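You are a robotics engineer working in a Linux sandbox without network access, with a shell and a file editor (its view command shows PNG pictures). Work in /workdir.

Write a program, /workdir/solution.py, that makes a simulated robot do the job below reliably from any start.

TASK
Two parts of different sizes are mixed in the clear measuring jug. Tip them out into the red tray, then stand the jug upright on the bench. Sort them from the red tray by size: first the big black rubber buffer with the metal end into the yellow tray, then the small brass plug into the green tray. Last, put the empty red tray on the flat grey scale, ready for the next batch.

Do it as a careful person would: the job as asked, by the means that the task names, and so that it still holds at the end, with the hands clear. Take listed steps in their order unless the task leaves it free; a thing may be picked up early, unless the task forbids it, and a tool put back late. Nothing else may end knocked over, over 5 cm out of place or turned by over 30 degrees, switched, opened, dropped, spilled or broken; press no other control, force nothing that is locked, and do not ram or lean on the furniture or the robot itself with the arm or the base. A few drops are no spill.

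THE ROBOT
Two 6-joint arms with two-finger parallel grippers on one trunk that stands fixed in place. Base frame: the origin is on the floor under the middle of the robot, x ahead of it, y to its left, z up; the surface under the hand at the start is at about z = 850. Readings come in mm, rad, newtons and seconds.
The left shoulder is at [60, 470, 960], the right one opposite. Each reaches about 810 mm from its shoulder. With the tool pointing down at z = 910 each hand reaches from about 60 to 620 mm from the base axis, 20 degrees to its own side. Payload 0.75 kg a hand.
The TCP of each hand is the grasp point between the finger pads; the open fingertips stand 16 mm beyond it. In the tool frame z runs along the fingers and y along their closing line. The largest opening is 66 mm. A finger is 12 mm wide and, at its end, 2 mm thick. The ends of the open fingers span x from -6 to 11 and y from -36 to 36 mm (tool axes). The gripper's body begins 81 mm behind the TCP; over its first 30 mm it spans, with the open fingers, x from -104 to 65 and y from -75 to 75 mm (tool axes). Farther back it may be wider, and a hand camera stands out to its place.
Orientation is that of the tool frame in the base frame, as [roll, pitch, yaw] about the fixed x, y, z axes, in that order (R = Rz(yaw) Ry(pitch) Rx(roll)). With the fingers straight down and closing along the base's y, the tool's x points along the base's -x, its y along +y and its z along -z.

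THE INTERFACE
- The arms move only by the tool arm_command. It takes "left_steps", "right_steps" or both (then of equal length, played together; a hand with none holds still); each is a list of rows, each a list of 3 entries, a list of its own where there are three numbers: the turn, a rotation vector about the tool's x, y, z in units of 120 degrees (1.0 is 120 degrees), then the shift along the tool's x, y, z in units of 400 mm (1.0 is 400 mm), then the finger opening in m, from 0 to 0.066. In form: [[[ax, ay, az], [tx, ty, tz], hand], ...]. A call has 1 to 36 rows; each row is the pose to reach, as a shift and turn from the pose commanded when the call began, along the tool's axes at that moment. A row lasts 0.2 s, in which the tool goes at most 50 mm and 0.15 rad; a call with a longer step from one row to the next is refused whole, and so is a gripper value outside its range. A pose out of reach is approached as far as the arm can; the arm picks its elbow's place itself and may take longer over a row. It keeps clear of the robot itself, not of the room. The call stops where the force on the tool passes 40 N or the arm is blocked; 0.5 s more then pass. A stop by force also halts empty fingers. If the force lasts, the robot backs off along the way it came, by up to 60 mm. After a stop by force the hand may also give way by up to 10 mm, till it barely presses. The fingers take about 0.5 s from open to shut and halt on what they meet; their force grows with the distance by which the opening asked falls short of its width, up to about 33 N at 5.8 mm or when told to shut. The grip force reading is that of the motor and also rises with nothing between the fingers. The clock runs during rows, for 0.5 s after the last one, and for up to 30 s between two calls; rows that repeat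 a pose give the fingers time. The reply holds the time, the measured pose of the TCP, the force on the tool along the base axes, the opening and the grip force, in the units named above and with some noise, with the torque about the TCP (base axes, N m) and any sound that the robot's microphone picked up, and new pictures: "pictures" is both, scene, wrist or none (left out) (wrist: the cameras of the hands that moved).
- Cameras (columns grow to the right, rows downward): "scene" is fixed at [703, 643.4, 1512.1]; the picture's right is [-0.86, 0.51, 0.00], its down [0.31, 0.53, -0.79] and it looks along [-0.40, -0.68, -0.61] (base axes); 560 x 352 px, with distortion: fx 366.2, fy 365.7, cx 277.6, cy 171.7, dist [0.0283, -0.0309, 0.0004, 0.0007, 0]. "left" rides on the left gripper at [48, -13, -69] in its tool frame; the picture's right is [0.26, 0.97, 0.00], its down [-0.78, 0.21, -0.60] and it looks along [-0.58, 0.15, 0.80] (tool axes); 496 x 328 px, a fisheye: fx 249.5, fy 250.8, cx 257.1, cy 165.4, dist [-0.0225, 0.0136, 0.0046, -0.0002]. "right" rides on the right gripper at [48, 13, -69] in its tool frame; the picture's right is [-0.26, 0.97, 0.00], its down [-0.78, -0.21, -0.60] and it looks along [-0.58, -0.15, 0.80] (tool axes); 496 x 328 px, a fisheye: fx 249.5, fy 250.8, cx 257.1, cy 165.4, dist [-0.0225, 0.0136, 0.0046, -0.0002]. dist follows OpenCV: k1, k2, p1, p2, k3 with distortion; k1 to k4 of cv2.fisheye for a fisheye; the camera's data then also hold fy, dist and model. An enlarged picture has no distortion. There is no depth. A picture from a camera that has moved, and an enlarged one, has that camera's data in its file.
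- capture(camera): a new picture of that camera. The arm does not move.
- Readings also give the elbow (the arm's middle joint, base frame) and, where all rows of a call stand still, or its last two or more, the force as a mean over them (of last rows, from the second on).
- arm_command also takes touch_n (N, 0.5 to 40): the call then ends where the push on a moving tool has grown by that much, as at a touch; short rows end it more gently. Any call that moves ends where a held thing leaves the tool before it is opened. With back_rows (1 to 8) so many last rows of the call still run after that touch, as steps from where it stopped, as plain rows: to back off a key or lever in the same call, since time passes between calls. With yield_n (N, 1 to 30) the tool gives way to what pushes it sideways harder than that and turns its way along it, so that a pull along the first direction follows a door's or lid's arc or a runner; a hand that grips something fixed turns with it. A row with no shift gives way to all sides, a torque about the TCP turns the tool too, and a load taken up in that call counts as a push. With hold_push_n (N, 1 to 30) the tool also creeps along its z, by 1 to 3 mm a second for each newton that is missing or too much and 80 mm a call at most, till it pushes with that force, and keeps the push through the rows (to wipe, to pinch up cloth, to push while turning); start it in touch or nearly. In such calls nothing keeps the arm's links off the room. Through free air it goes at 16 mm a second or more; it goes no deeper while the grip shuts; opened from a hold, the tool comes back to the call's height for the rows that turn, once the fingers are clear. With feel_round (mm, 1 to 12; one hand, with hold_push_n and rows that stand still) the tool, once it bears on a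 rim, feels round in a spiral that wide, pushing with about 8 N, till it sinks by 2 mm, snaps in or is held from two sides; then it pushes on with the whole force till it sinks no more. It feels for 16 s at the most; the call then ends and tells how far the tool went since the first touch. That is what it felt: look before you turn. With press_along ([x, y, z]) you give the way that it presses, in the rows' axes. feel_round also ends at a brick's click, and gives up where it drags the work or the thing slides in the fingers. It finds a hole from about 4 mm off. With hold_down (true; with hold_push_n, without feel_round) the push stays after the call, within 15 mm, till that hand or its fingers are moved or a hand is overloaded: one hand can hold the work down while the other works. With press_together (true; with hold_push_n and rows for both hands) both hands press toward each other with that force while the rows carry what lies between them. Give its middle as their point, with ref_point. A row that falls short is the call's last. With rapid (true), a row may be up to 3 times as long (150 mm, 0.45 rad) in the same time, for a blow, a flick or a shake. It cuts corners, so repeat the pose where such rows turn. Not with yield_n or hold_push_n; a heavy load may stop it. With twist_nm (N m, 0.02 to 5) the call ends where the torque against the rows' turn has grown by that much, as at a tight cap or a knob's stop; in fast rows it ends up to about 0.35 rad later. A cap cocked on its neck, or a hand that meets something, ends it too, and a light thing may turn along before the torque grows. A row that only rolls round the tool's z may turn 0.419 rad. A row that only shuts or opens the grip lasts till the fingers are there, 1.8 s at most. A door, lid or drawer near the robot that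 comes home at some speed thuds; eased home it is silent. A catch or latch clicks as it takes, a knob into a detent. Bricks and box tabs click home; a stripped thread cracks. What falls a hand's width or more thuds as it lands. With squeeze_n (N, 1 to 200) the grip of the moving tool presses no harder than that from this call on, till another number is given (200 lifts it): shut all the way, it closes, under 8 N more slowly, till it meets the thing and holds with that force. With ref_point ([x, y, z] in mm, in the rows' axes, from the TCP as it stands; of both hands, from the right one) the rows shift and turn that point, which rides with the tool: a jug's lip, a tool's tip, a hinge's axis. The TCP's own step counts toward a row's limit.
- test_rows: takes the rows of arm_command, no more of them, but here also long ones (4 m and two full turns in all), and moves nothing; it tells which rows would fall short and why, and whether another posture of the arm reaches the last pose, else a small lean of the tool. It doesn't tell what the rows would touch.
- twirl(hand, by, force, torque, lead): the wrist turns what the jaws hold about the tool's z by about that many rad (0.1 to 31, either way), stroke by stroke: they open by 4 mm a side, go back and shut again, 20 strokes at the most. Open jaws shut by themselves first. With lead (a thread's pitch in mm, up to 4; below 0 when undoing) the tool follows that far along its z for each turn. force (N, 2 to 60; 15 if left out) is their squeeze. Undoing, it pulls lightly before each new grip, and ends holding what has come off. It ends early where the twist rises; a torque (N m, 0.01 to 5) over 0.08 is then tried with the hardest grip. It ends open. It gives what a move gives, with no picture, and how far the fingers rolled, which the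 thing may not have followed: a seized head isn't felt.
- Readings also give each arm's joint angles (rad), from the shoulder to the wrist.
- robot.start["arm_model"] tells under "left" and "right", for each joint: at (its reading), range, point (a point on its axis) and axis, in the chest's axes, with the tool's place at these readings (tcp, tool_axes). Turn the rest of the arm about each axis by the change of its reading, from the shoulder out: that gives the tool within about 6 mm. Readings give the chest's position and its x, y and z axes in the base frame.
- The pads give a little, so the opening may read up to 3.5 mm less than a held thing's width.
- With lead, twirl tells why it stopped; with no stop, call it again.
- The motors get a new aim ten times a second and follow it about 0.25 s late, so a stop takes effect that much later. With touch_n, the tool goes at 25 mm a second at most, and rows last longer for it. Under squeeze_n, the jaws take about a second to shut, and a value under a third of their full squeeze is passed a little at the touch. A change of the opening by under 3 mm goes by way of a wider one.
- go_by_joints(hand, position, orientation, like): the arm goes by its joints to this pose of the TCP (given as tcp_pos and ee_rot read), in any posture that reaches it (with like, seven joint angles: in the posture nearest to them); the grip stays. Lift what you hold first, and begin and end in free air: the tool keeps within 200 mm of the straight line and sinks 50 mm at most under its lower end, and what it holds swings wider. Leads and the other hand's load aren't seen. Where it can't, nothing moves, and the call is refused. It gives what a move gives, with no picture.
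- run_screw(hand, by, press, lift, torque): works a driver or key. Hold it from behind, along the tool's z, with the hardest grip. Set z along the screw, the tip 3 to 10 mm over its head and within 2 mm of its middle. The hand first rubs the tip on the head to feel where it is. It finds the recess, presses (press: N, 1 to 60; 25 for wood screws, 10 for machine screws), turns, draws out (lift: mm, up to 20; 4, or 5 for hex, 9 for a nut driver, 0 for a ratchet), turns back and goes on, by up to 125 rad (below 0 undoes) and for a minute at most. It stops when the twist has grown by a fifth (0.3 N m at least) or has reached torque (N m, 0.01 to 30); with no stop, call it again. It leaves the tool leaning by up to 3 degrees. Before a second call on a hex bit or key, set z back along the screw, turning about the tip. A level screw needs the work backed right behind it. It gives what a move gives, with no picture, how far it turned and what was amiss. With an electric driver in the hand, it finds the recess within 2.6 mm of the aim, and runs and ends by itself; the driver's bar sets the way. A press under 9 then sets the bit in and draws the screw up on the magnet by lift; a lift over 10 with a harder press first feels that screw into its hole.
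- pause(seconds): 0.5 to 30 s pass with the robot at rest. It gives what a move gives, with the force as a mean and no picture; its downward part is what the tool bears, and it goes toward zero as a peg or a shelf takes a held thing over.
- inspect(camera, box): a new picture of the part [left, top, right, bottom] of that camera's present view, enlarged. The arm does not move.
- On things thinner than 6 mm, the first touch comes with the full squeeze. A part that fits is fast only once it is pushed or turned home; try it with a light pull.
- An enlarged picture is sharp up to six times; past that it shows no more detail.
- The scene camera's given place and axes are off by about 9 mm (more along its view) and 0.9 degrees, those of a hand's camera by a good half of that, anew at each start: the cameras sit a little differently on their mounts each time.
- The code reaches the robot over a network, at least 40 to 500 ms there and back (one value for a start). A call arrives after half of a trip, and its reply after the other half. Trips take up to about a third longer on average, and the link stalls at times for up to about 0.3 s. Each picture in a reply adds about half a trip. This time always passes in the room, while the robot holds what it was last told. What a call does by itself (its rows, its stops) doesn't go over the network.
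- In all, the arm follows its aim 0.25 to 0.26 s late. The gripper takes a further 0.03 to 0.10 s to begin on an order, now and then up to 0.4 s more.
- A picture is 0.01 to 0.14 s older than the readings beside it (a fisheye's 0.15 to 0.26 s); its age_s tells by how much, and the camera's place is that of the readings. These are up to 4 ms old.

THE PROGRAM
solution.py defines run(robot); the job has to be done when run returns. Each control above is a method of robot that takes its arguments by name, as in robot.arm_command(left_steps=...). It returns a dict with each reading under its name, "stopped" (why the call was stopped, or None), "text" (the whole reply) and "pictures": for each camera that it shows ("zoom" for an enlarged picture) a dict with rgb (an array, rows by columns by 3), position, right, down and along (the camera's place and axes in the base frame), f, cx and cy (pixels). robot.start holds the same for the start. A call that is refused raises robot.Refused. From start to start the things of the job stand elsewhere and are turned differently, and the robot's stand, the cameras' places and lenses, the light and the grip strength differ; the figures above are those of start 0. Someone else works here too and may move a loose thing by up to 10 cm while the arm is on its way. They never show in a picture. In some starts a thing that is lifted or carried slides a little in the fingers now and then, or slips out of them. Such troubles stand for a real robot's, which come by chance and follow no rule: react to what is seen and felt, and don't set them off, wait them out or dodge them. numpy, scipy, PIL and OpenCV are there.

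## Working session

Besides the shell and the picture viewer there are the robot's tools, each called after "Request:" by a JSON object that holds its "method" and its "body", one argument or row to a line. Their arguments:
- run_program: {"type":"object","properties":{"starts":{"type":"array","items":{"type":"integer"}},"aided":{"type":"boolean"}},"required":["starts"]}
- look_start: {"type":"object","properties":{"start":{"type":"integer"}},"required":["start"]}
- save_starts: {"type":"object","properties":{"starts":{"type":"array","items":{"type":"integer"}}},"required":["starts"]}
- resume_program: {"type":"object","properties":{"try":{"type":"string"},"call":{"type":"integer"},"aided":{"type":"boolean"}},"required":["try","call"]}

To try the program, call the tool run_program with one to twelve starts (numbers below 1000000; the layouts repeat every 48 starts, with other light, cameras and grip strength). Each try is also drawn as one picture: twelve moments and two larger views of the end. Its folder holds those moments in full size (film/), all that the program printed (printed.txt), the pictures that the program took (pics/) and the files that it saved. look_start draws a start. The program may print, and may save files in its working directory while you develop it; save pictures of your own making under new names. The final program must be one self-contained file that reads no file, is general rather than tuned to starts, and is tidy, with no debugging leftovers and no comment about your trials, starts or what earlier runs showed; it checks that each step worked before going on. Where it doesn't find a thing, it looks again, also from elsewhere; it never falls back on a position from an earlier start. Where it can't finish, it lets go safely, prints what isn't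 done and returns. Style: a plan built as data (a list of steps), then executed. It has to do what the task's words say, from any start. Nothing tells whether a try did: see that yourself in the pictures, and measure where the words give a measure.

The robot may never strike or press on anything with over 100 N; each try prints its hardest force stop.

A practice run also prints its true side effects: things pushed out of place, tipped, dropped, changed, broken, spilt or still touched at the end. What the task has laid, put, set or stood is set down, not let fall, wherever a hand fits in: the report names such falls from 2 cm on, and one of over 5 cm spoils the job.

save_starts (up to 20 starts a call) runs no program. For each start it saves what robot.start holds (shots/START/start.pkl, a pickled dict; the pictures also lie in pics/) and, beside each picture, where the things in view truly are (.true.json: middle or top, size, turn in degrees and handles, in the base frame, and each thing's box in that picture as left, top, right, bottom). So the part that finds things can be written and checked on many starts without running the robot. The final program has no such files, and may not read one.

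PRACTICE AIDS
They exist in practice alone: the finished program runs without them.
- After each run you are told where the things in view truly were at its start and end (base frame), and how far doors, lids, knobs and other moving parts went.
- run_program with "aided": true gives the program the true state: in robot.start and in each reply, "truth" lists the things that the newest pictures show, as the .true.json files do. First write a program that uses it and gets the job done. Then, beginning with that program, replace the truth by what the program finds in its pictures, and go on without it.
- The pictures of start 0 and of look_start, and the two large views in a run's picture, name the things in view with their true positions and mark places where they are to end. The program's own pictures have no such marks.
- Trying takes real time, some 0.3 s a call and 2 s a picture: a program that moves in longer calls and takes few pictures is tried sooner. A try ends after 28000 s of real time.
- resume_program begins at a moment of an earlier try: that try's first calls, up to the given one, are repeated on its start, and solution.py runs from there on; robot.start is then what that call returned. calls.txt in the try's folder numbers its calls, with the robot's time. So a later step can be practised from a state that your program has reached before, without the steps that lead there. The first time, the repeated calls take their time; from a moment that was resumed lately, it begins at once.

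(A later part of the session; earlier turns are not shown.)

View /workdir/dev/m.png

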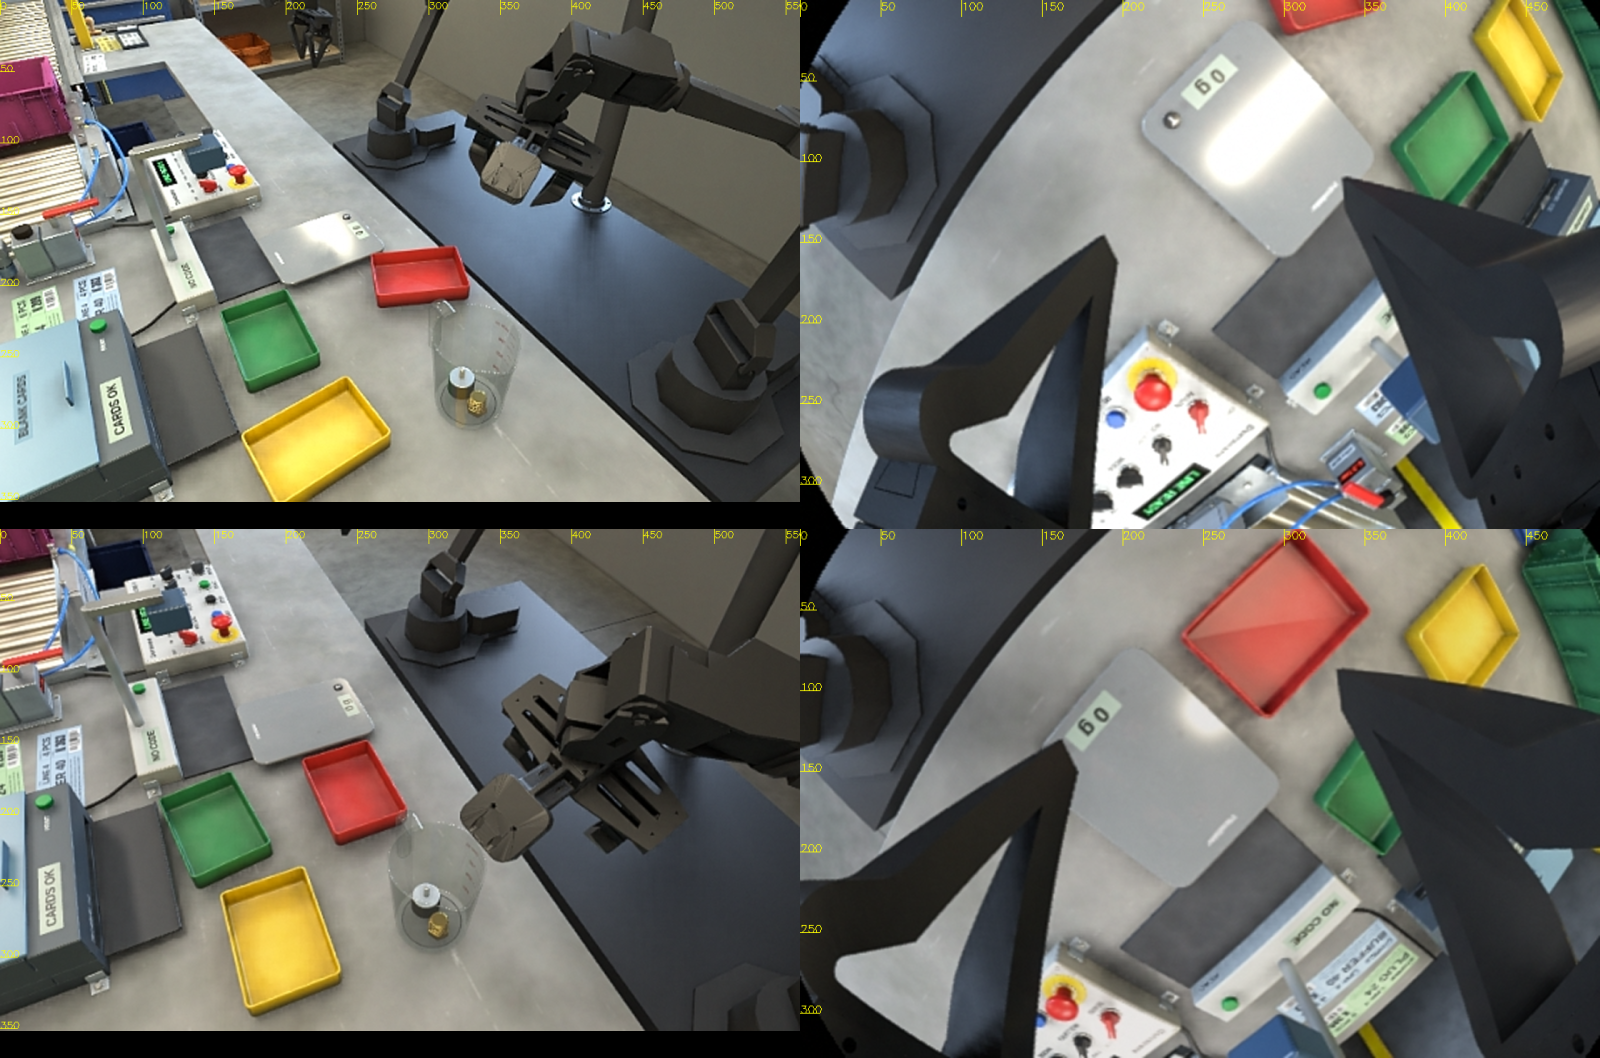

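```bash
cd /workdir && ls -la . src dev && cat src/a_geom.py
```

```text
.:
total 76
drwxr-xr-x  8 agent agent  4096 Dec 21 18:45 .
drwxr-xr-x 22 root  root   4096 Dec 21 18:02 ..
drwxr-xr-x  2 agent agent  4096 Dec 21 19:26 dev
drwxr-xr-x  2 agent agent  4096 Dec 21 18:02 pics
drwxr-xr-x 14 agent agent  4096 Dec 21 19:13 runs
drwxr-xr-x 50 agent agent  4096 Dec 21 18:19 shots
-rw-r--r--  1 agent agent 43307 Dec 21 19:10 solution.py
drwxr-xr-x  2 agent agent  4096 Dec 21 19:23 src
drwxr-xr-x  3 agent agent  4096 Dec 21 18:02 start0

dev:
total 134536
drwxr-xr-x 2 agent agent     4096 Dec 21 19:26 .
drwxr-xr-x 8 agent agent     4096 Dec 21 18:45 ..
-rw-r--r-- 1 agent agent 19680901 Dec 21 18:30 005_start15.ba
-rw-r--r-- 1 agent agent 19679610 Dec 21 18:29 005_start15.fit
-rw-r--r-- 1 agent agent 19681541 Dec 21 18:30 005_start3.ba
-rw-r--r-- 1 agent agent 19680250 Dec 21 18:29 005_start3.fit
-rw-r--r-- 1 agent agent     1759 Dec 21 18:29 ba.py
-rw-r--r-- 1 agent agent     3563 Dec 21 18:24 base.py
-rw-r--r-- 1 agent agent 21093830 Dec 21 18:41 cal15.pkl
-rw-r--r-- 1 agent agent 21093830 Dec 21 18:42 cal3.pkl
-rw-r--r-- 1 agent agent     1196 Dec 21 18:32 feas.py
-rw-r--r-- 1 agent agent      719 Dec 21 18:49 feas2.py
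-rw-r--r-- 1 agent agent      494 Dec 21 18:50 feas3.py
-rw-r--r-- 1 agent agent      844 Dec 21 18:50 feas4.py
-rw-r--r-- 1 agent agent     8659 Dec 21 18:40 fing.pkl
-rw-r--r-- 1 agent agent     4109 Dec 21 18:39 fing.py
-rw-r--r-- 1 agent agent      731 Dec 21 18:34 fr.py
-rw-r--r-- 1 agent agent     4163 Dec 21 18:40 full.py
-rw-r--r-- 1 agent agent     2490 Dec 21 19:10 hook.py
-rw-r--r-- 1 agent agent     1242 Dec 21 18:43 jv.py
-rw-r--r-- 1 agent agent     1657 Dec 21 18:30 kin.py
-rw-r--r-- 1 agent agent      649 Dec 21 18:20 lay.py
-rw-r--r-- 1 agent agent    38652 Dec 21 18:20 lay.txt
-rw-r--r-- 1 agent agent      815 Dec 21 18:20 lay2.py
-rw-r--r-- 1 agent agent      620 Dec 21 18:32 lays.py
-rw-r--r-- 1 agent agent     1643 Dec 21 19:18 lib.py
-rw-r--r-- 1 agent agent  2166783 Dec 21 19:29 m.png
-rwxr-xr-x 1 agent agent      150 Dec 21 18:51 mk.sh
-rw-r--r-- 1 agent agent      815 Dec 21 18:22 mont.py
-rw-r--r-- 1 agent agent      517 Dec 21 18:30 ov.py
-rw-r--r-- 1 agent agent  3636564 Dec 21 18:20 sc0.png
-rw-r--r-- 1 agent agent  3595943 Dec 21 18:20 sc1.png
-rw-r--r-- 1 agent agent  3629818 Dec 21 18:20 sc2.png
-rw-r--r-- 1 agent agent  3585886 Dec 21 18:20 sc3.png
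-rw-r--r-- 1 agent agent      678 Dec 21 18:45 t1.py
-rw-r--r-- 1 agent agent     1765 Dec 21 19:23 t10.py
-rw-r--r-- 1 agent agent     3548 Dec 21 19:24 t11.py
-rw-r--r-- 1 agent agent     1309 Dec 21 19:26 t12.py
-rw-r--r-- 1 agent agent      528 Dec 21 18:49 t2.py
-rw-r--r-- 1 agent agent      935 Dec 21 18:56 t3.py
-rw-r--r-- 1 agent agent      272 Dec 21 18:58 t4.py
-rw-r--r-- 1 agent agent      525 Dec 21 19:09 t5.py
-rw-r--r-- 1 agent agent      961 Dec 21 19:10 t6.py
-rw-r--r-- 1 agent agent      542 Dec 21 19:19 t7.py
-rw-r--r-- 1 agent agent      503 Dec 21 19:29 t8.py
-rw-r--r-- 1 agent agent     1226 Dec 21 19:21 t9.py
-rw-r--r-- 1 agent agent     3984 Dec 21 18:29 tfit.py
-rw-r--r-- 1 agent agent     1979 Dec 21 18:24 x1.py
-rw-r--r-- 1 agent agent     1673 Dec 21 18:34 x2.py
-rw-r--r-- 1 agent agent     3270 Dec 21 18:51 x3.py
-rw-r--r-- 1 agent agent     4204 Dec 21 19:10 x4.py
-rw-r--r-- 1 agent agent      882 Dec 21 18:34 xr.py

src:
total 72
drwxr-xr-x 2 agent agent  4096 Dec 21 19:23 .
drwxr-xr-x 8 agent agent  4096 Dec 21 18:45 ..
-rw-r--r-- 1 agent agent  7487 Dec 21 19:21 a_geom.py
-rw-r--r-- 1 agent agent 10826 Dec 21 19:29 b_view.py
-rw-r--r-- 1 agent agent 12795 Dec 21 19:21 c_survey.py
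-rw-r--r-- 1 agent agent  4878 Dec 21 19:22 d_parts.py
-rw-r--r-- 1 agent agent  5708 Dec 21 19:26 e_shapes.py
-rw-r--r-- 1 agent agent  6352 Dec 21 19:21 g_arm.py
-rw-r--r-- 1 agent agent  2119 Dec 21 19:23 h_pour.py
"""Tip two parts out of a jug, sort them into trays and put the emptied tray on the scale.

The trays and the fingers, whose shapes are known, serve as calibration targets: every
picture refines the arms' joint offsets, the cameras' mounts and the trays' places together.
Lengths are in mm, angles in rad, poses are 4 x 4 matrices in the base frame.
"""
import itertools
from functools import cached_property

import cv2
import numpy as np
from scipy.ndimage import binary_fill_holes, map_coordinates
from scipy.spatial.transform import Rotation

BENCH = 850.0
UP = np.array([0.0, 0.0, 1.0])
inv, norm, rad = np.linalg.inv, np.linalg.norm, np.radians


class Trouble(Exception):
    """A step did not work out."""


# ---------------------------------------------------------------- geometry

def turn(vector):
    return cv2.Rodrigues(np.array(vector, float))[0]


def turn_y(angle):
    c, s = np.cos(angle), np.sin(angle)
    return np.array([[c, 0, s], [0, 1, 0], [-s, 0, c]])


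def turn_z(angle):
    c, s = np.cos(angle), np.sin(angle)
    return np.array([[c, -s, 0], [s, c, 0], [0, 0, 1]])


def turn_vector(rotation):
    return Rotation.from_matrix(rotation).as_rotvec()


def frame(rotation=np.eye(3), position=(0, 0, 0)):
    pose = np.eye(4)
    pose[:3, :3], pose[:3, 3] = rotation, position
    return pose


def nudge(six):
    """The pose of a small shift and rotation vector."""
    return frame(turn(six[3:6]), six[:3])


def shifted(pose, by):
    return frame(position=by) @ pose


def standing(place, height=BENCH):
    """The pose of an upright thing at (x, y, yaw)."""
    return frame(turn_z(place[2]), (place[0], place[1], height))


def place_of(pose):
    return np.array([pose[0, 3], pose[1, 3], np.arctan2(pose[1, 0], pose[0, 0])])


def carry(pose, points):
    return np.asarray(points, float) @ pose[:3, :3].T + pose[:3, 3]


def unit(vectors):
    return vectors / (norm(vectors, axis=-1, keepdims=True) + 1e-12)


def wrap(angle, period=2 * np.pi):
    return (angle + period / 2) % period - period / 2


def ring(radius, z, count=24):
    angles = np.arange(count) * 2 * np.pi / count
    return np.c_[radius * np.cos(angles), radius * np.sin(angles), np.full(count, float(z))]


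def cylinder(radius, low, high, count=24):
    return np.vstack([ring(radius, low, count), ring(radius, high, count)])


def leaning(heading, lean, roll=0.0):
    """Tool axes that lean from straight down towards a heading, rolled about the fingers."""
    return turn_z(heading) @ turn_y(np.pi - lean) @ turn_z(roll)


def between(start, end, step, swing=0.1):
    """Evenly spaced poses on the straight way from start to end, without the start."""
    spin, shift = turn_vector(start[:3, :3].T @ end[:3, :3]), end[:3, 3] - start[:3, 3]
    count = int(np.ceil(max(norm(shift) / step, norm(spin) / swing, 1e-6)))
    return [frame(start[:3, :3] @ turn(spin * k / count), start[:3, 3] + shift * k / count)
            for k in range(1, count + 1)]


def jacobian(function, at, steps):
    value = function(at)
    return value, np.stack([(function(at + step) - value) / norm(step) for step in np.diag(steps)], axis=1)


def climb(score, at, steps, halvings=3):
    """Go uphill by ever smaller steps along each axis. Returns the score and the place reached."""
    at, best = np.array(at, float), score(np.array(at, float))
    moves = [sign * step for step in np.diag(steps) if step.any() for sign in (1, -1)]
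    for size in 0.5 ** np.arange(halvings + 1):
        for _ in range(12):
            before = best
            for move in moves:
                value = score(at + size * move)
                if value > best:
                    at, best = at + size * move, value
            if best == before:
                break
    return best, at


# ---------------------------------------------------------------- the arms' kinematics

SIDE = {"left": 1, "right": -1}
OTHER = {"left": "right", "right": "left"}
UPPER_ARM, FOREARM, HAND = np.array([60.0, 0, 300.0]), 300.0, 200.0
JOINT_LOW = np.array([-3.054, -1.815, 0.035, -3.054, -1.833, -3.054])
JOINT_HIGH = np.array([3.054, 1.222, 3.107, 3.054, 2.199, 3.054])


def shoulder(hand):
    return np.array([60.0, 470.0 * SIDE[hand], 960.0])


def skeleton(hand, q):
    """The tool's pose and the places of the elbow and the wrist at joint angles q."""
    sense = -SIDE[hand]
    upper = turn_z(sense * q[0]) @ turn_y(q[1])
    fore = upper @ turn_y(q[2])
    axes = fore @ turn_z(sense * q[3]) @ turn_y(q[4]) @ turn_z(sense * q[5])
    elbow = shoulder(hand) + upper @ UPPER_ARM
    wrist = elbow + FOREARM * fore[:, 2]
    return frame(axes, wrist + HAND * axes[:, 2]), elbow, wrist


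def forward(hand, q):
    return skeleton(hand, q)[0]


def inverse(hand, pose):
    """Joint angles (elbow up, wrist bent forward) for a tool pose; None where out of reach."""
    sense, upper = -SIDE[hand], norm(UPPER_ARM)
    wrist = pose[:3, 3] - HAND * pose[:3, 2] - shoulder(hand)
    cosine = (wrist @ wrist - upper ** 2 - FOREARM ** 2) / (2 * upper * FOREARM)
    if abs(cosine) > 1:
        return None
    bend, crank = np.arccos(cosine), np.arctan2(UPPER_ARM[0], UPPER_ARM[2])
    waist = np.arctan2(wrist[1], wrist[0])
    pitch = (np.arctan2(norm(wrist[:2]), wrist[2]) - crank
             - np.arctan2(FOREARM * np.sin(bend), upper + FOREARM * cosine))
    rest = (turn_z(waist) @ turn_y(pitch + bend + crank)).T @ pose[:3, :3]
    q = np.array([sense * waist, pitch, bend + crank, sense * np.arctan2(rest[1, 2], rest[0, 2]),
                  np.arccos(np.clip(rest[2, 2], -1, 1)), sense * np.arctan2(rest[2, 1], -rest[2, 0])])
    return q if np.all((q >= JOINT_LOW) & (q <= JOINT_HIGH)) else None


def ease(hand, pose):
    """How far (rad) a pose is from joint stops, a stretched elbow and a straight wrist."""
    q = inverse(hand, pose)
    if q is None:
        return -1.0
    return min((q - JOINT_LOW).min(), (JOINT_HIGH - q).min(), (q[2] - 0.5) / 2, q[4] - 0.25)


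def read_pose(reading, hand):
    return frame(Rotation.from_euler("xyz", reading[hand + "_ee_rot"]).as_matrix(), reading[hand + "_tcp_pos"])


def read_joints(reading, hand):
    return np.array(reading[hand + "_joint angles"])[[0, 1, 3, 4, 5, 6]]


# ---------------------------------------------------------------- the fingers' shape

FINGER_TIP = 15.5
PAD = np.array([3.0, 0.0, 0.0])


def finger_section(back, gap):
    """Least x, greatest x, inner y, outer y and z of a finger, so far back from its tip."""
    return -1.5 - 0.33 * back, 8.3 + 0.21 * back, gap / 2, gap / 2 + 1.2 + 0.39 * back, FINGER_TIP - back


def finger_corners(gap, side, backs):
    return np.array([(x, side * y, z) for x0, x1, y0, y1, z in (finger_section(b, gap) for b in backs)
                     for x in (x0, x1) for y in (y0, y1)])


def finger_outline(gap):
    """Points, directions and outward normals of the open fingers' outline in their camera."""
    rows = []
    for side in (1, -1):
        for back in np.linspace(3, 22, 8):
            _, x, _, y, z = finger_section(back, gap)
            rows.append([(x, side * y, z), (0.21, side * 0.39, -1), (1, 0, 0)])
        for x in np.linspace(0.5, 6.3, 6):
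            rows.append([(x, side * gap / 2, FINGER_TIP), (1, 0, 0), (0, 0, 1)])
        for back in np.linspace(3, 35, 8):
            x, _, y, _, z = finger_section(back, gap)
            rows.append([(x, side * (y + 0.08 * back), z), (-0.33, side * 0.08, -1), (-1, 0, 0)])
    return np.array(rows, float).transpose(1, 0, 2)
```

```bash
cd /workdir && cat src/b_view.py src/c_survey.py
```

```text
# ---------------------------------------------------------------- pictures

def sample(image, pixels, outside=np.nan):
    return map_coordinates(image, [pixels[..., 1], pixels[..., 0]], order=1, cval=outside)


def blur(image, sigma):
    return cv2.GaussianBlur(image.astype(np.float32), (0, 0), sigma)


def fill_hull(image, pixels, value=1):
    hull = cv2.convexHull(np.clip(pixels * 8, -1e5, 1e5).astype(np.int32))
    cv2.fillConvexPoly(image, hull, value, shift=3)


def edge_field(rgb, valid, size=1.0):
    """Faint and strong edges alike, as complex numbers of length up to 1 at twice their normal's angle."""
    valid = cv2.erode(valid, np.ones((2 * round(3 * size) + 1,) * 2, np.uint8)) > 0.99
    by_row, by_column = np.gradient(blur(np.log(rgb + 30.0), 0.9 * size), axis=(0, 1))
    slope = by_column + 1j * by_row
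    power = (abs(slope) ** 2).sum(2) * valid
    noise = np.median(power[valid]) if valid.any() else 0
    field = (slope ** 2).sum(2) * valid / (blur(power, 3 * size) + 2 * noise + 1e-7)
    field = sum(part * (blur(image, 2 * size) - 0.7 * blur(image, 8 * size)) for part, image in ((1, field.real), (1j, field.imag)))
    return (field / np.maximum(abs(field), 0.4)).astype(np.complex64)


def camera_pose(picture):
    u, _, v = np.linalg.svd(np.c_[picture["right"], picture["down"], picture["along"]])
    return frame(u @ v, picture["position"])


class View:
    """A picture with the arm's readings at that time; `pose` is the camera's best known pose."""

    def __init__(self, camera, picture, reading, mounts):
        self.camera, self.picture, self.rgb = camera, picture, picture["rgb"]
        self.given = self.pose = camera_pose(picture)
        self.focal = picture["f"]
        self.arms = {hand: read_joints(reading, hand) for hand in SIDE}
        self.gaps = {hand: reading[hand + "_finger_gap"] for hand in SIDE}
        self.mount = mounts.get(camera)
        self.blinds = []

    def project(self, points, pose=None):
        pose, lens = self.pose if pose is None else pose, self.picture
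        local = (np.asarray(points, float) - pose[:3, 3]) @ pose[:3, :3]
        x, y, z = local[..., 0], local[..., 1], local[..., 2]
        if lens.get("model") == "fisheye":
            radius = np.hypot(x, y) + 1e-9
            angle = np.arctan2(radius, z)
            scale = angle * np.polyval([*lens["dist"][3::-1], 1], np.minimum(angle, 1.5) ** 2) / radius
            x, y = x * scale, y * scale
        else:
            x, y = x / np.maximum(z, 1), y / np.maximum(z, 1)
            if "dist" in lens:
                k1, k2, p1, p2, k3 = lens["dist"]
                r2 = np.minimum(x * x + y * y, 1.5)
                gain = np.polyval([k3, k2, k1, 1], r2)
                x, y = (x * gain + 2 * p1 * x * y + p2 * (r2 + 2 * x * x),
                        y * gain + 2 * p2 * x * y + p1 * (r2 + 2 * y * y))
        return np.stack([x * lens["f"] + lens["cx"], y * lens.get("fy", lens["f"]) + lens["cy"]], axis=-1)

    def outline(self, points, along, outward, pose=None):
        """Pixels of outline points and the outward normals there."""
        pixels = self.project(points, pose)
        normals = unit(self.project(points + 0.3 * along, pose) - pixels)[..., ::-1] * [1, -1]
        side = ((self.project(points + 0.3 * outward, pose) - pixels) * normals).sum(-1, keepdims=True)
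        return pixels, np.where(side < 0, -normals, normals)

    def plan(self, image, corner, shape, cell, height, outside=0.0):
        """The image laid onto a level plane: rows run along x and columns along y."""
        x, y = np.mgrid[:shape[0], :shape[1]] * cell
        pixels = self.project(np.stack([x + corner[0], y + corner[1], np.full(shape, height)], axis=-1))
        return cv2.remap(image.astype(np.float32), pixels.astype(np.float32), None, cv2.INTER_LINEAR,
                         borderValue=outside)

    def mask(self, *solids):
        """1 where any of these convex solids, each given by its points, appears."""
        image = np.zeros(self.rgb.shape[:2], np.uint8)
        for points in solids:
            ahead = unit(points - self.pose[:3, 3]) @ self.pose[:3, 2] > 0.2
            if ahead.sum() > 2:
                fill_hull(image, self.project(points[ahead]))
        return image.astype(np.float32)

    @cached_property
    def plain(self):
        """1 where neither the robot nor one of the blinds is in the way."""
        return self.clear * (1 - self.mask(*self.blinds))

    @cached_property
    def clear(self):
        """1 where the robot does not hide the room."""
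        hidden = np.zeros(self.rgb.shape[:2], np.uint8)
        if self.mount is None:
            for hand, q in self.arms.items():
                tool, elbow, wrist = skeleton(hand, q)
                fingers = [finger_corners(self.gaps[hand], side, (0, 70)) for side in (1, -1)]
                body = np.array(list(itertools.product((-100, 40), (-60, 60), (-81, -130))))
                ball = np.array(list(itertools.product((-25, 25), repeat=3)))
                links = [np.vstack([a + ball, b + ball]) for a, b in
                         ((shoulder(hand), elbow), (elbow, wrist), (wrist, carry(tool, (0, 0, -100))))]
                for solid in links + [carry(tool, points) for points in fingers + [body]]:
                    if ((solid - self.pose[:3, 3]) @ self.pose[:3, 2]).min() > 20:
                        fill_hull(hidden, self.project(solid))
        else:
            gap = self.gaps[self.camera]
            for side in (1, -1):
                knuckle = itertools.product((-25, 27), (side * (gap / 2 + 3), side * (gap / 2 + 32)), (-30, -70))
                for solid in (finger_corners(gap, side, np.linspace(0, 70, 15)), np.array(list(knuckle))):
                    fill_hull(hidden, self.project(solid, self.mount))
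            margin = 2 * int(0.012 * self.focal) + 1
            hidden = cv2.dilate(hidden, np.ones((margin, margin), np.uint8))
        return 1 - hidden.astype(np.float32)

    @cached_property
    def grey(self):
        """The colour of the picture's bright, dull parts, which are mostly the bench."""
        rgb = self.rgb.astype(np.float32)
        total = rgb.sum(2)
        dull = (total > 240) & (rgb.max(2) < 250) & (np.ptp(rgb, axis=2) < 0.11 * total)
        return np.median(rgb[dull], axis=0) if dull.mean() > 0.01 else np.full(3, 120, np.float32)

    @cached_property
    def colour(self):
        """The picture without its colour cast."""
        return self.rgb * (self.grey.mean() / self.grey)

    @cached_property
    def brightness(self):
        return blur(np.log(self.rgb.mean(2) + 30), 0.8)

    @cached_property
    def paints(self):
        """For each tray colour: how strong it is, and where it is."""
        red, green, blue = np.moveaxis(self.colour, 2, 0)
        total = red + green + blue + 40
        strength = {"red": red - (green + blue) / 2, "green": green - (red + blue) / 2,
                    "yellow": (red + green) / 2 - blue}
        where = {"red": (red - np.maximum(green, blue) > 0.12 * total) & (green - blue < 0.45 * (red - blue)),
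                 "green": (green - red > 0.07 * total) & (green - blue > 0.02 * total),
                 "yellow": (np.minimum(red, green) - blue > 0.10 * total) & (green > 0.6 * red) & (red > 0.9 * green)}
        patch = np.ones((2 * int(min(0.02 * self.focal, 8)) + 1,) * 2, np.uint8)
        whole = {name: cv2.morphologyEx(cv2.medianBlur(where[name].astype(np.uint8), 3), cv2.MORPH_CLOSE, patch)
                 for name in where}
        return {name: (blur(strength[name], 0.7), whole[name].astype(np.float32)) for name in where}

    @cached_property
    def materials(self):
        """For each material of the parts: from -1 where it is not, by 0 where unsure, to 1 where it is."""
        red, green, blue = np.moveaxis(blur(self.colour, 0.8), 2, 0)
        total = red + green + blue + 40
        light = (total - 40) / self.grey.sum()
        brass = np.minimum(((green - blue) / total - 0.08) / 0.02, (red - 0.9 * green) / 5).clip(-1, 1)
        brass[binary_fill_holes(brass > 0) & (light > 1.0)] = 1
        dull = ((0.1 - abs(red - green) / total) / 0.03).clip(-1, 1)
        dark = ((0.6 - light) / 0.1).clip(-1, 1)
        free = self.clear * (1 - brass.clip(0))
        rubber, metal = np.minimum(dull, dark) * free, np.minimum(dull, 0.5 - 0.5 * dark) * free
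        return {"brass": (brass + 0.7 * rubber.clip(0)).clip(-1, 1) * self.clear, "rubber": rubber,
                "black": np.minimum(dull, ((0.36 - light) / 0.08).clip(-1, 1)) * free,
                "metal": metal, "mirror": metal.clip(0) - 0.3 * rubber.clip(0)}

    @cached_property
    def edges(self):
        return edge_field(self.rgb, self.clear, max(1.0, self.focal / 330))

    def support(self, points, along):
        """For points of a line, how well an edge runs along it (up to 1), and whether they are in view."""
        pixels = self.project(points)
        way = (self.project(points + 0.3 * along) - pixels) @ [1, 1j]
        return -(sample(self.edges, pixels, 0) * np.conj(way / abs(way)) ** 2).real, sample(self.clear, pixels, 0)

    def snap(self, image, pixels, normals, reach, least, region=None):
        """Find the steepest fall of the image along each normal, within reach pixels.

        With a region, the fall has to lead out of it. Returns which were found, and where.
        """
        steps = np.arange(-np.ceil(reach) - 3, np.ceil(reach) + 3.1, 0.5)
        line = pixels[:, None] + steps[:, None] * normals[:, None]
        values = sample(image, line)
        fall = np.nan_to_num(values[:, 5:-7] - values[:, 7:-5])
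        allowed = np.ones_like(fall, bool)
        if region is not None:
            inside, free = sample(region, line), sample(self.plain, line)
            allowed = (inside[:, :-12] > 0.5) & (inside[:, 12:] < 0.5) & (free[:, 6:-6] > 0.9)
        rows, best = np.arange(len(pixels)), np.where(allowed, fall, 0).argmax(1)
        middle = np.clip(best, 1, fall.shape[1] - 2)
        before, peak, after = (fall[rows, middle + k] for k in (-1, 0, 1))
        found = (best == middle) & (peak > least) & (peak >= np.maximum(before, after))
        offset = steps[6:-6][middle] + 0.25 * (before - after) / np.minimum(before - 2 * peak + after, -1e-6)
        return found, pixels + offset[:, None] * normals


def box_around(view, points, margin=0.0):
    """The square of a camera's picture that holds the points, as far as the picture goes."""
    height, width = view.rgb.shape[:2]
    pixels = np.clip(view.project(points), 0, [width, height])
    low, high = pixels.min(0) - margin, pixels.max(0) + margin
    half = np.maximum((high - low) / 2, 20)
    middle = (low + high) / 2
    return [int(v) for v in np.clip(np.r_[middle - half, middle + half], 0, [width - 1, height - 1] * 2)]


# ---------------------------------------------------------------- trays and calibration

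TRAY_HALF, TRAY_HEIGHT, TRAY_WALL = np.array([85.0, 60.0]), 35.0, 3.0
TRAY_FLOOR = BENCH + 4.0
TRAY_CORNERS = np.array([(x, y, z) for x in (-85, 85) for y in (-60, 60) for z in (0, TRAY_HEIGHT)])
WORK_CORNER, WORK_SIZE = np.array([80.0, -520.0]), np.array([760.0, 1080.0])


def tray_outline(eye):
    """A tray's outline from an eye in its own frame: points, directions, normals, and which are feet."""
    rows = []
    for axis, side in itertools.product((0, 1), (1, -1)):
        outward, along = side * np.eye(3)[axis], np.eye(3)[1 - axis]
        ahead = eye @ outward - TRAY_HALF[axis]
        radius, z, inset = (3.0, 3.0, 0.8) if ahead > 0 else (1.5, 32.5, -0.15)
        bulge = radius * unit(np.array([eye[2] - z, -ahead]))
        edge = outward * (TRAY_HALF[axis] - inset - radius + bulge[0]) + UP * (z + bulge[1])
        half = TRAY_HALF[1 - axis] - 12
        rows += [[edge + s * along, along, outward, [ahead > 0] * 3] for s in np.arange(-half, half + 1, 8)]
    points, along, outward, foot = np.array(rows, float).transpose(1, 0, 2)
    return points, along, outward, foot[:, 0] > 0


def tray_edges(view, name, place, height, reach):
    """Outline points of a tray (own frame) with the pixels, normals and weights found for them."""
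    pose = standing(place, height)
    points, along, outward, foot = tray_outline(carry(inv(pose), view.pose[:3, 3]))
    pixels, normals = view.outline(carry(pose, points), along @ pose[:3, :3].T, outward @ pose[:3, :3].T)
    density = view.focal / norm(pose[:3, 3] - view.pose[:3, 3])
    strength, region = view.paints[name]
    found, pixels = view.snap(strength, pixels, normals, max(reach * density, 2), 3, region)
    others = sum(paint[1] for other, paint in view.paints.items() if other != name)
    found &= ~foot | (sample(others, pixels + max(3, 2 * density) * normals, 0) < 0.5)
    weights = np.where(foot, 0.5, 1.0) / np.hypot(0.25, 0.3 * density)
    return points[found], pixels[found], normals[found], weights[found]


def edge_misfit(view, edges, pose, camera=None):
    points, pixels, normals, weights = edges
    return ((view.project(carry(pose, points), camera) - pixels) * normals).sum(1) * weights


def tray_solid(margin=0.0):
    """Points along the edges of a tray, grown by a margin."""
    side = np.linspace(-1, 1, 7)
    return np.array([(x * (TRAY_HALF[0] + margin), y * (TRAY_HALF[1] + margin), z) for x in side for y in side
                     for z in (0, TRAY_HEIGHT + margin) if max(abs(x), abs(y)) == 1])


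def stray_paint(view, name, old, new):
    """The share of a tray's paint, seen at a new pose, that it could not show at its old one."""
    paint = view.paints[name][1] * view.plain * view.mask(carry(new, tray_solid()))
    return (paint * (1 - view.mask(carry(old, tray_solid(2))))).sum() / (paint.sum() + 1)


def spot_tray(view, name, expected, height):
    """The place (x, y, yaw) where a picture shows a tray; None if too little of it is seen."""
    cell, level = 4.0, height + TRAY_HEIGHT / 2
    shape = tuple((WORK_SIZE / cell).astype(int))
    painted = view.plan(view.paints[name][1] * view.plain, WORK_CORNER, shape, cell, level)
    if painted.sum() * cell ** 2 < 5000:
        return None
    bare = view.plan(view.plain, WORK_CORNER, shape, cell, level) - painted
    grid = np.stack(np.mgrid[:shape[0], :shape[1]], axis=-1) * cell + WORK_CORNER
    middle = np.average(grid.reshape(-1, 2), axis=0, weights=painted.ravel()) if expected is None else expected[:2]
    sight = np.r_[middle, level] - view.pose[:3, 3]
    smear = np.clip(sight[:2] / abs(sight[2]), -2, 2) * TRAY_HEIGHT / 2
    distance = 0 if expected is None else norm(grid - expected[:2], axis=2)
    best = (-np.inf, None, 0)
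    for yaw in (0 if expected is None else expected[2]) + rad(np.arange(-90, 90, 5)):
        corners = (TRAY_CORNERS @ turn_z(yaw).T)[:, :2]
        inner = np.zeros((81, 81), np.float32)
        fill_hull(inner, np.vstack([corners + smear, corners - smear])[:, ::-1] / cell + 40)
        rim = cv2.dilate(inner, np.ones((11, 11), np.uint8)) - inner
        covered = cv2.filter2D(painted, -1, inner - 1.5 * rim, borderType=cv2.BORDER_CONSTANT)
        score = (covered - 0.6 * cv2.filter2D(bare, -1, inner, borderType=cv2.BORDER_CONSTANT)) / inner.sum()
        if expected is not None:
            score -= 0.0005 * distance + 0.03 * abs(yaw - expected[2]) + (distance > 220)
        at = np.unravel_index(score.argmax(), shape)
        if score[at] > best[0]:
            best = (score[at], np.r_[grid[at], yaw], covered[at] / inner.sum())
    return best[1] if best[0] > 0.2 and best[2] > 0.3 else None


def fit_tray(view, name, expected, height=BENCH):
    """A tray's place and edges in one picture, with the camera taken as known; or None."""
    place = spot_tray(view, name, expected, height)
    if place is None:
        return None
    for reach in (14, 8, 6):
        edges = tray_edges(view, name, place, height, reach)
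        if len(edges[0]) < 16:
            return None
        for _ in range(3):
            misfit, slope = jacobian(lambda p: edge_misfit(view, edges, standing(p, height)), place, (0.1, 0.1, 1e-3))
            weighted = slope.T / (1 + (misfit / reach) ** 2)
            place = place - np.linalg.solve(weighted @ slope + np.diag([0.1, 0.1, 300]), weighted @ misfit)
    return place, edges


class Survey:
    """One Gaussian estimate of the arms' joint offsets, the cameras' mounts and the trays' places."""

    SLOTS = {"left": slice(0, 12), "right": slice(12, 24), "scene": slice(24, 30),
             "red": slice(30, 33), "green": slice(33, 36), "yellow": slice(36, 39), "jitter": slice(39, 45)}
    ARM_DOUBT = [3, 3, 6, 0.006, 0.006, 0.008, 0.025, 0.025, 0.03, 0.05, 0.05, 0.05]
    SCENE_DOUBT = [5, 5, 10, 0.01, 0.01, 0.01]
    TRAY_DOUBT = [100, 100, 1]
    JITTER_DOUBT = [0.5, 0.5, 0.8, 0.002, 0.002, 0.002]
    TRAYS = ("red", "green", "yellow")

    def __init__(self, start):
        self.doubt = np.r_[self.ARM_DOUBT * 2, self.SCENE_DOUBT, self.TRAY_DOUBT * 3, self.JITTER_DOUBT]
        self.state, self.spread = np.zeros(len(self.doubt)), np.diag(self.doubt ** 2)
        self.given_mounts = {hand: inv(read_pose(start, hand)) @ camera_pose(start["pictures"][hand]) for hand in SIDE}
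        self.known, self.seen, self.moved = set(), set(), set()
        self.heights = dict.fromkeys(self.TRAYS, BENCH)

    def offsets(self, hand):
        return self.state[self.SLOTS[hand]][6:]

    def mounts(self):
        return {hand: self.given_mounts[hand] @ nudge(self.state[self.SLOTS[hand]]) for hand in SIDE}

    def tray(self, name):
        return standing(self.state[self.SLOTS[name]], self.heights[name])

    def camera(self, view, state):
        own, pose = state[self.SLOTS[view.camera]], view.given
        if view.camera in SIDE:
            q = view.arms[view.camera]
            pose = forward(view.camera, q + own[6:]) @ inv(forward(view.camera, q)) @ pose
        return pose @ nudge(own) @ nudge(state[self.SLOTS["jitter"]])

    def view(self, camera, picture, reading):
        view = View(camera, picture, reading, self.mounts())
        view.pose = self.camera(view, self.state)
        return view

    def freed(self, state, spread, name, value):
        """Copies of an estimate in which all that was known of one slot is given up."""
        state, spread, slot = state.copy(), spread.copy(), self.SLOTS[name]
        spread[slot, :] = spread[:, slot] = 0
        spread[slot, slot] = np.diag(self.doubt[slot] ** 2)
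        state[slot] = value
        return state, spread

    def loosen(self, name, by):
        """Allow for a tray having been nudged by about so many mm."""
        slot = self.SLOTS[name]
        self.spread[slot, slot] += np.diag([by, by, by / 80]) ** 2

    def solve(self, misfit, names, prior, spread, scales, begin=None):
        """Robust update from a misfit that depends on the named slots: state, spread and cost."""
        active = np.concatenate([np.arange(len(prior))[self.SLOTS[name]] for name in names])
        state, firmness = (prior if begin is None else begin).copy(), inv(spread)

        def of_active(values):
            trial = state.copy()
            trial[active] = values
            return misfit(trial)

        for scale in scales:
            value, slope = jacobian(of_active, state[active], self.doubt[active] * 1e-3)
            weighted = 0.15 * slope.T / (1 + (value / scale) ** 2)
            total, pull = firmness.copy(), firmness @ (state - prior)
            total[np.ix_(active, active)] += weighted @ slope
            pull[active] += weighted @ value
            state = state - np.linalg.solve(total, pull)
        cost = 0.6 * np.log1p((misfit(state) / 2) ** 2).sum() + (state - prior) @ firmness @ (state - prior)
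        return state, inv(total), cost

    def learn_mount(self, view):
        """Find where a hand's camera sits from the outline of its open fingers."""
        hand, slot = view.camera, self.SLOTS[view.camera]
        shape, density = finger_outline(view.gaps[hand]), view.focal / 100

        def contrast(shift):
            pixels, normals = view.outline(*shape, self.given_mounts[hand] @ frame(position=shift))
            outer, inner = (sample(view.brightness, pixels + s * density * normals) for s in (1, -1))
            return np.nansum(np.clip(outer - inner, -1, 0.7))

        state = self.state.copy()
        across, along = np.arange(-12, 13, 2), np.arange(-24, 25, 4)
        state[slot][:3] = max(itertools.product(across, across, along), key=contrast)
        for reach in (3, 1.5, 1):
            pixels, normals = view.outline(*shape, self.given_mounts[hand] @ nudge(state[slot]))
            found, pixels = view.snap(-view.brightness, pixels, normals, reach * density, 0.08)
            edges = shape[0][found], pixels[found], normals[found], 10 / density

            def misfit(trial):
                return edge_misfit(view, edges, np.eye(4), self.given_mounts[hand] @ nudge(trial[slot]))

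            state, spread, _ = self.solve(misfit, [hand], self.state, self.spread, (4 * reach, 2 * reach), state)
        if (abs(misfit(state)) < 3).sum() < 0.6 * len(found):
            return False
        self.state, self.spread = state, spread
        self.known.add(hand)
        return True

    def learn(self, view, names=TRAYS):
        """Take in the trays that a picture shows; `seen` and `moved` tell which."""
        fits = {name: fit_tray(view, name, self.state[self.SLOTS[name]] if name in self.known else None,
                               self.heights[name]) for name in names}
        fits = {name: fit for name, fit in fits.items() if fit is not None}
        edges = {name: fit[1] for name, fit in fits.items()}
        self.seen, self.moved = set(fits), set()
        if not fits:
            return view

        def misfit(trial):
            camera = self.camera(view, trial)
            return np.concatenate([edge_misfit(view, found, standing(trial[self.SLOTS[name]], self.heights[name]), camera)
                                   for name, found in edges.items()])

        active, outcomes = [view.camera, "jitter", *fits], []
        familiar = [name for name in fits if name in self.known]
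        for count in range(len(familiar) + 1):
            for moved in itertools.combinations(familiar, count):
                prior = self.state, self.spread
                for name in set(moved) | (set(fits) - self.known):
                    prior = self.freed(*prior, name, fits[name][0])
                state, _, cost = self.solve(misfit, active, *prior, (200, 30, 6, 2))
                outcomes.append((cost + 30 * count, state, prior, moved))
            if min(outcome[0] for outcome in outcomes) < 30 * (count + 1):
                break
        _, state, prior, moved = min(outcomes, key=lambda outcome: outcome[0])
        view.pose = self.camera(view, state)
        misread = [name for name in moved if stray_paint(
            view, name, self.tray(name), standing(state[self.SLOTS[name]], self.heights[name])) < 0.015]
        if misread:
            view.pose = self.camera(view, self.state)
            return self.learn(view, [name for name in fits if name not in misread])
        for reach in (4, 2):
            view.pose = self.camera(view, state)
            edges = {name: tray_edges(view, name, state[self.SLOTS[name]], self.heights[name], reach) for name in fits}
            state, spread, _ = self.solve(misfit, active, *prior, (3, 2), state)
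        view.pose = self.camera(view, state)
        self.state, self.spread = self.freed(state, spread, "jitter", 0)
        self.known |= set(fits)
        self.moved = set(moved)
        return view
```

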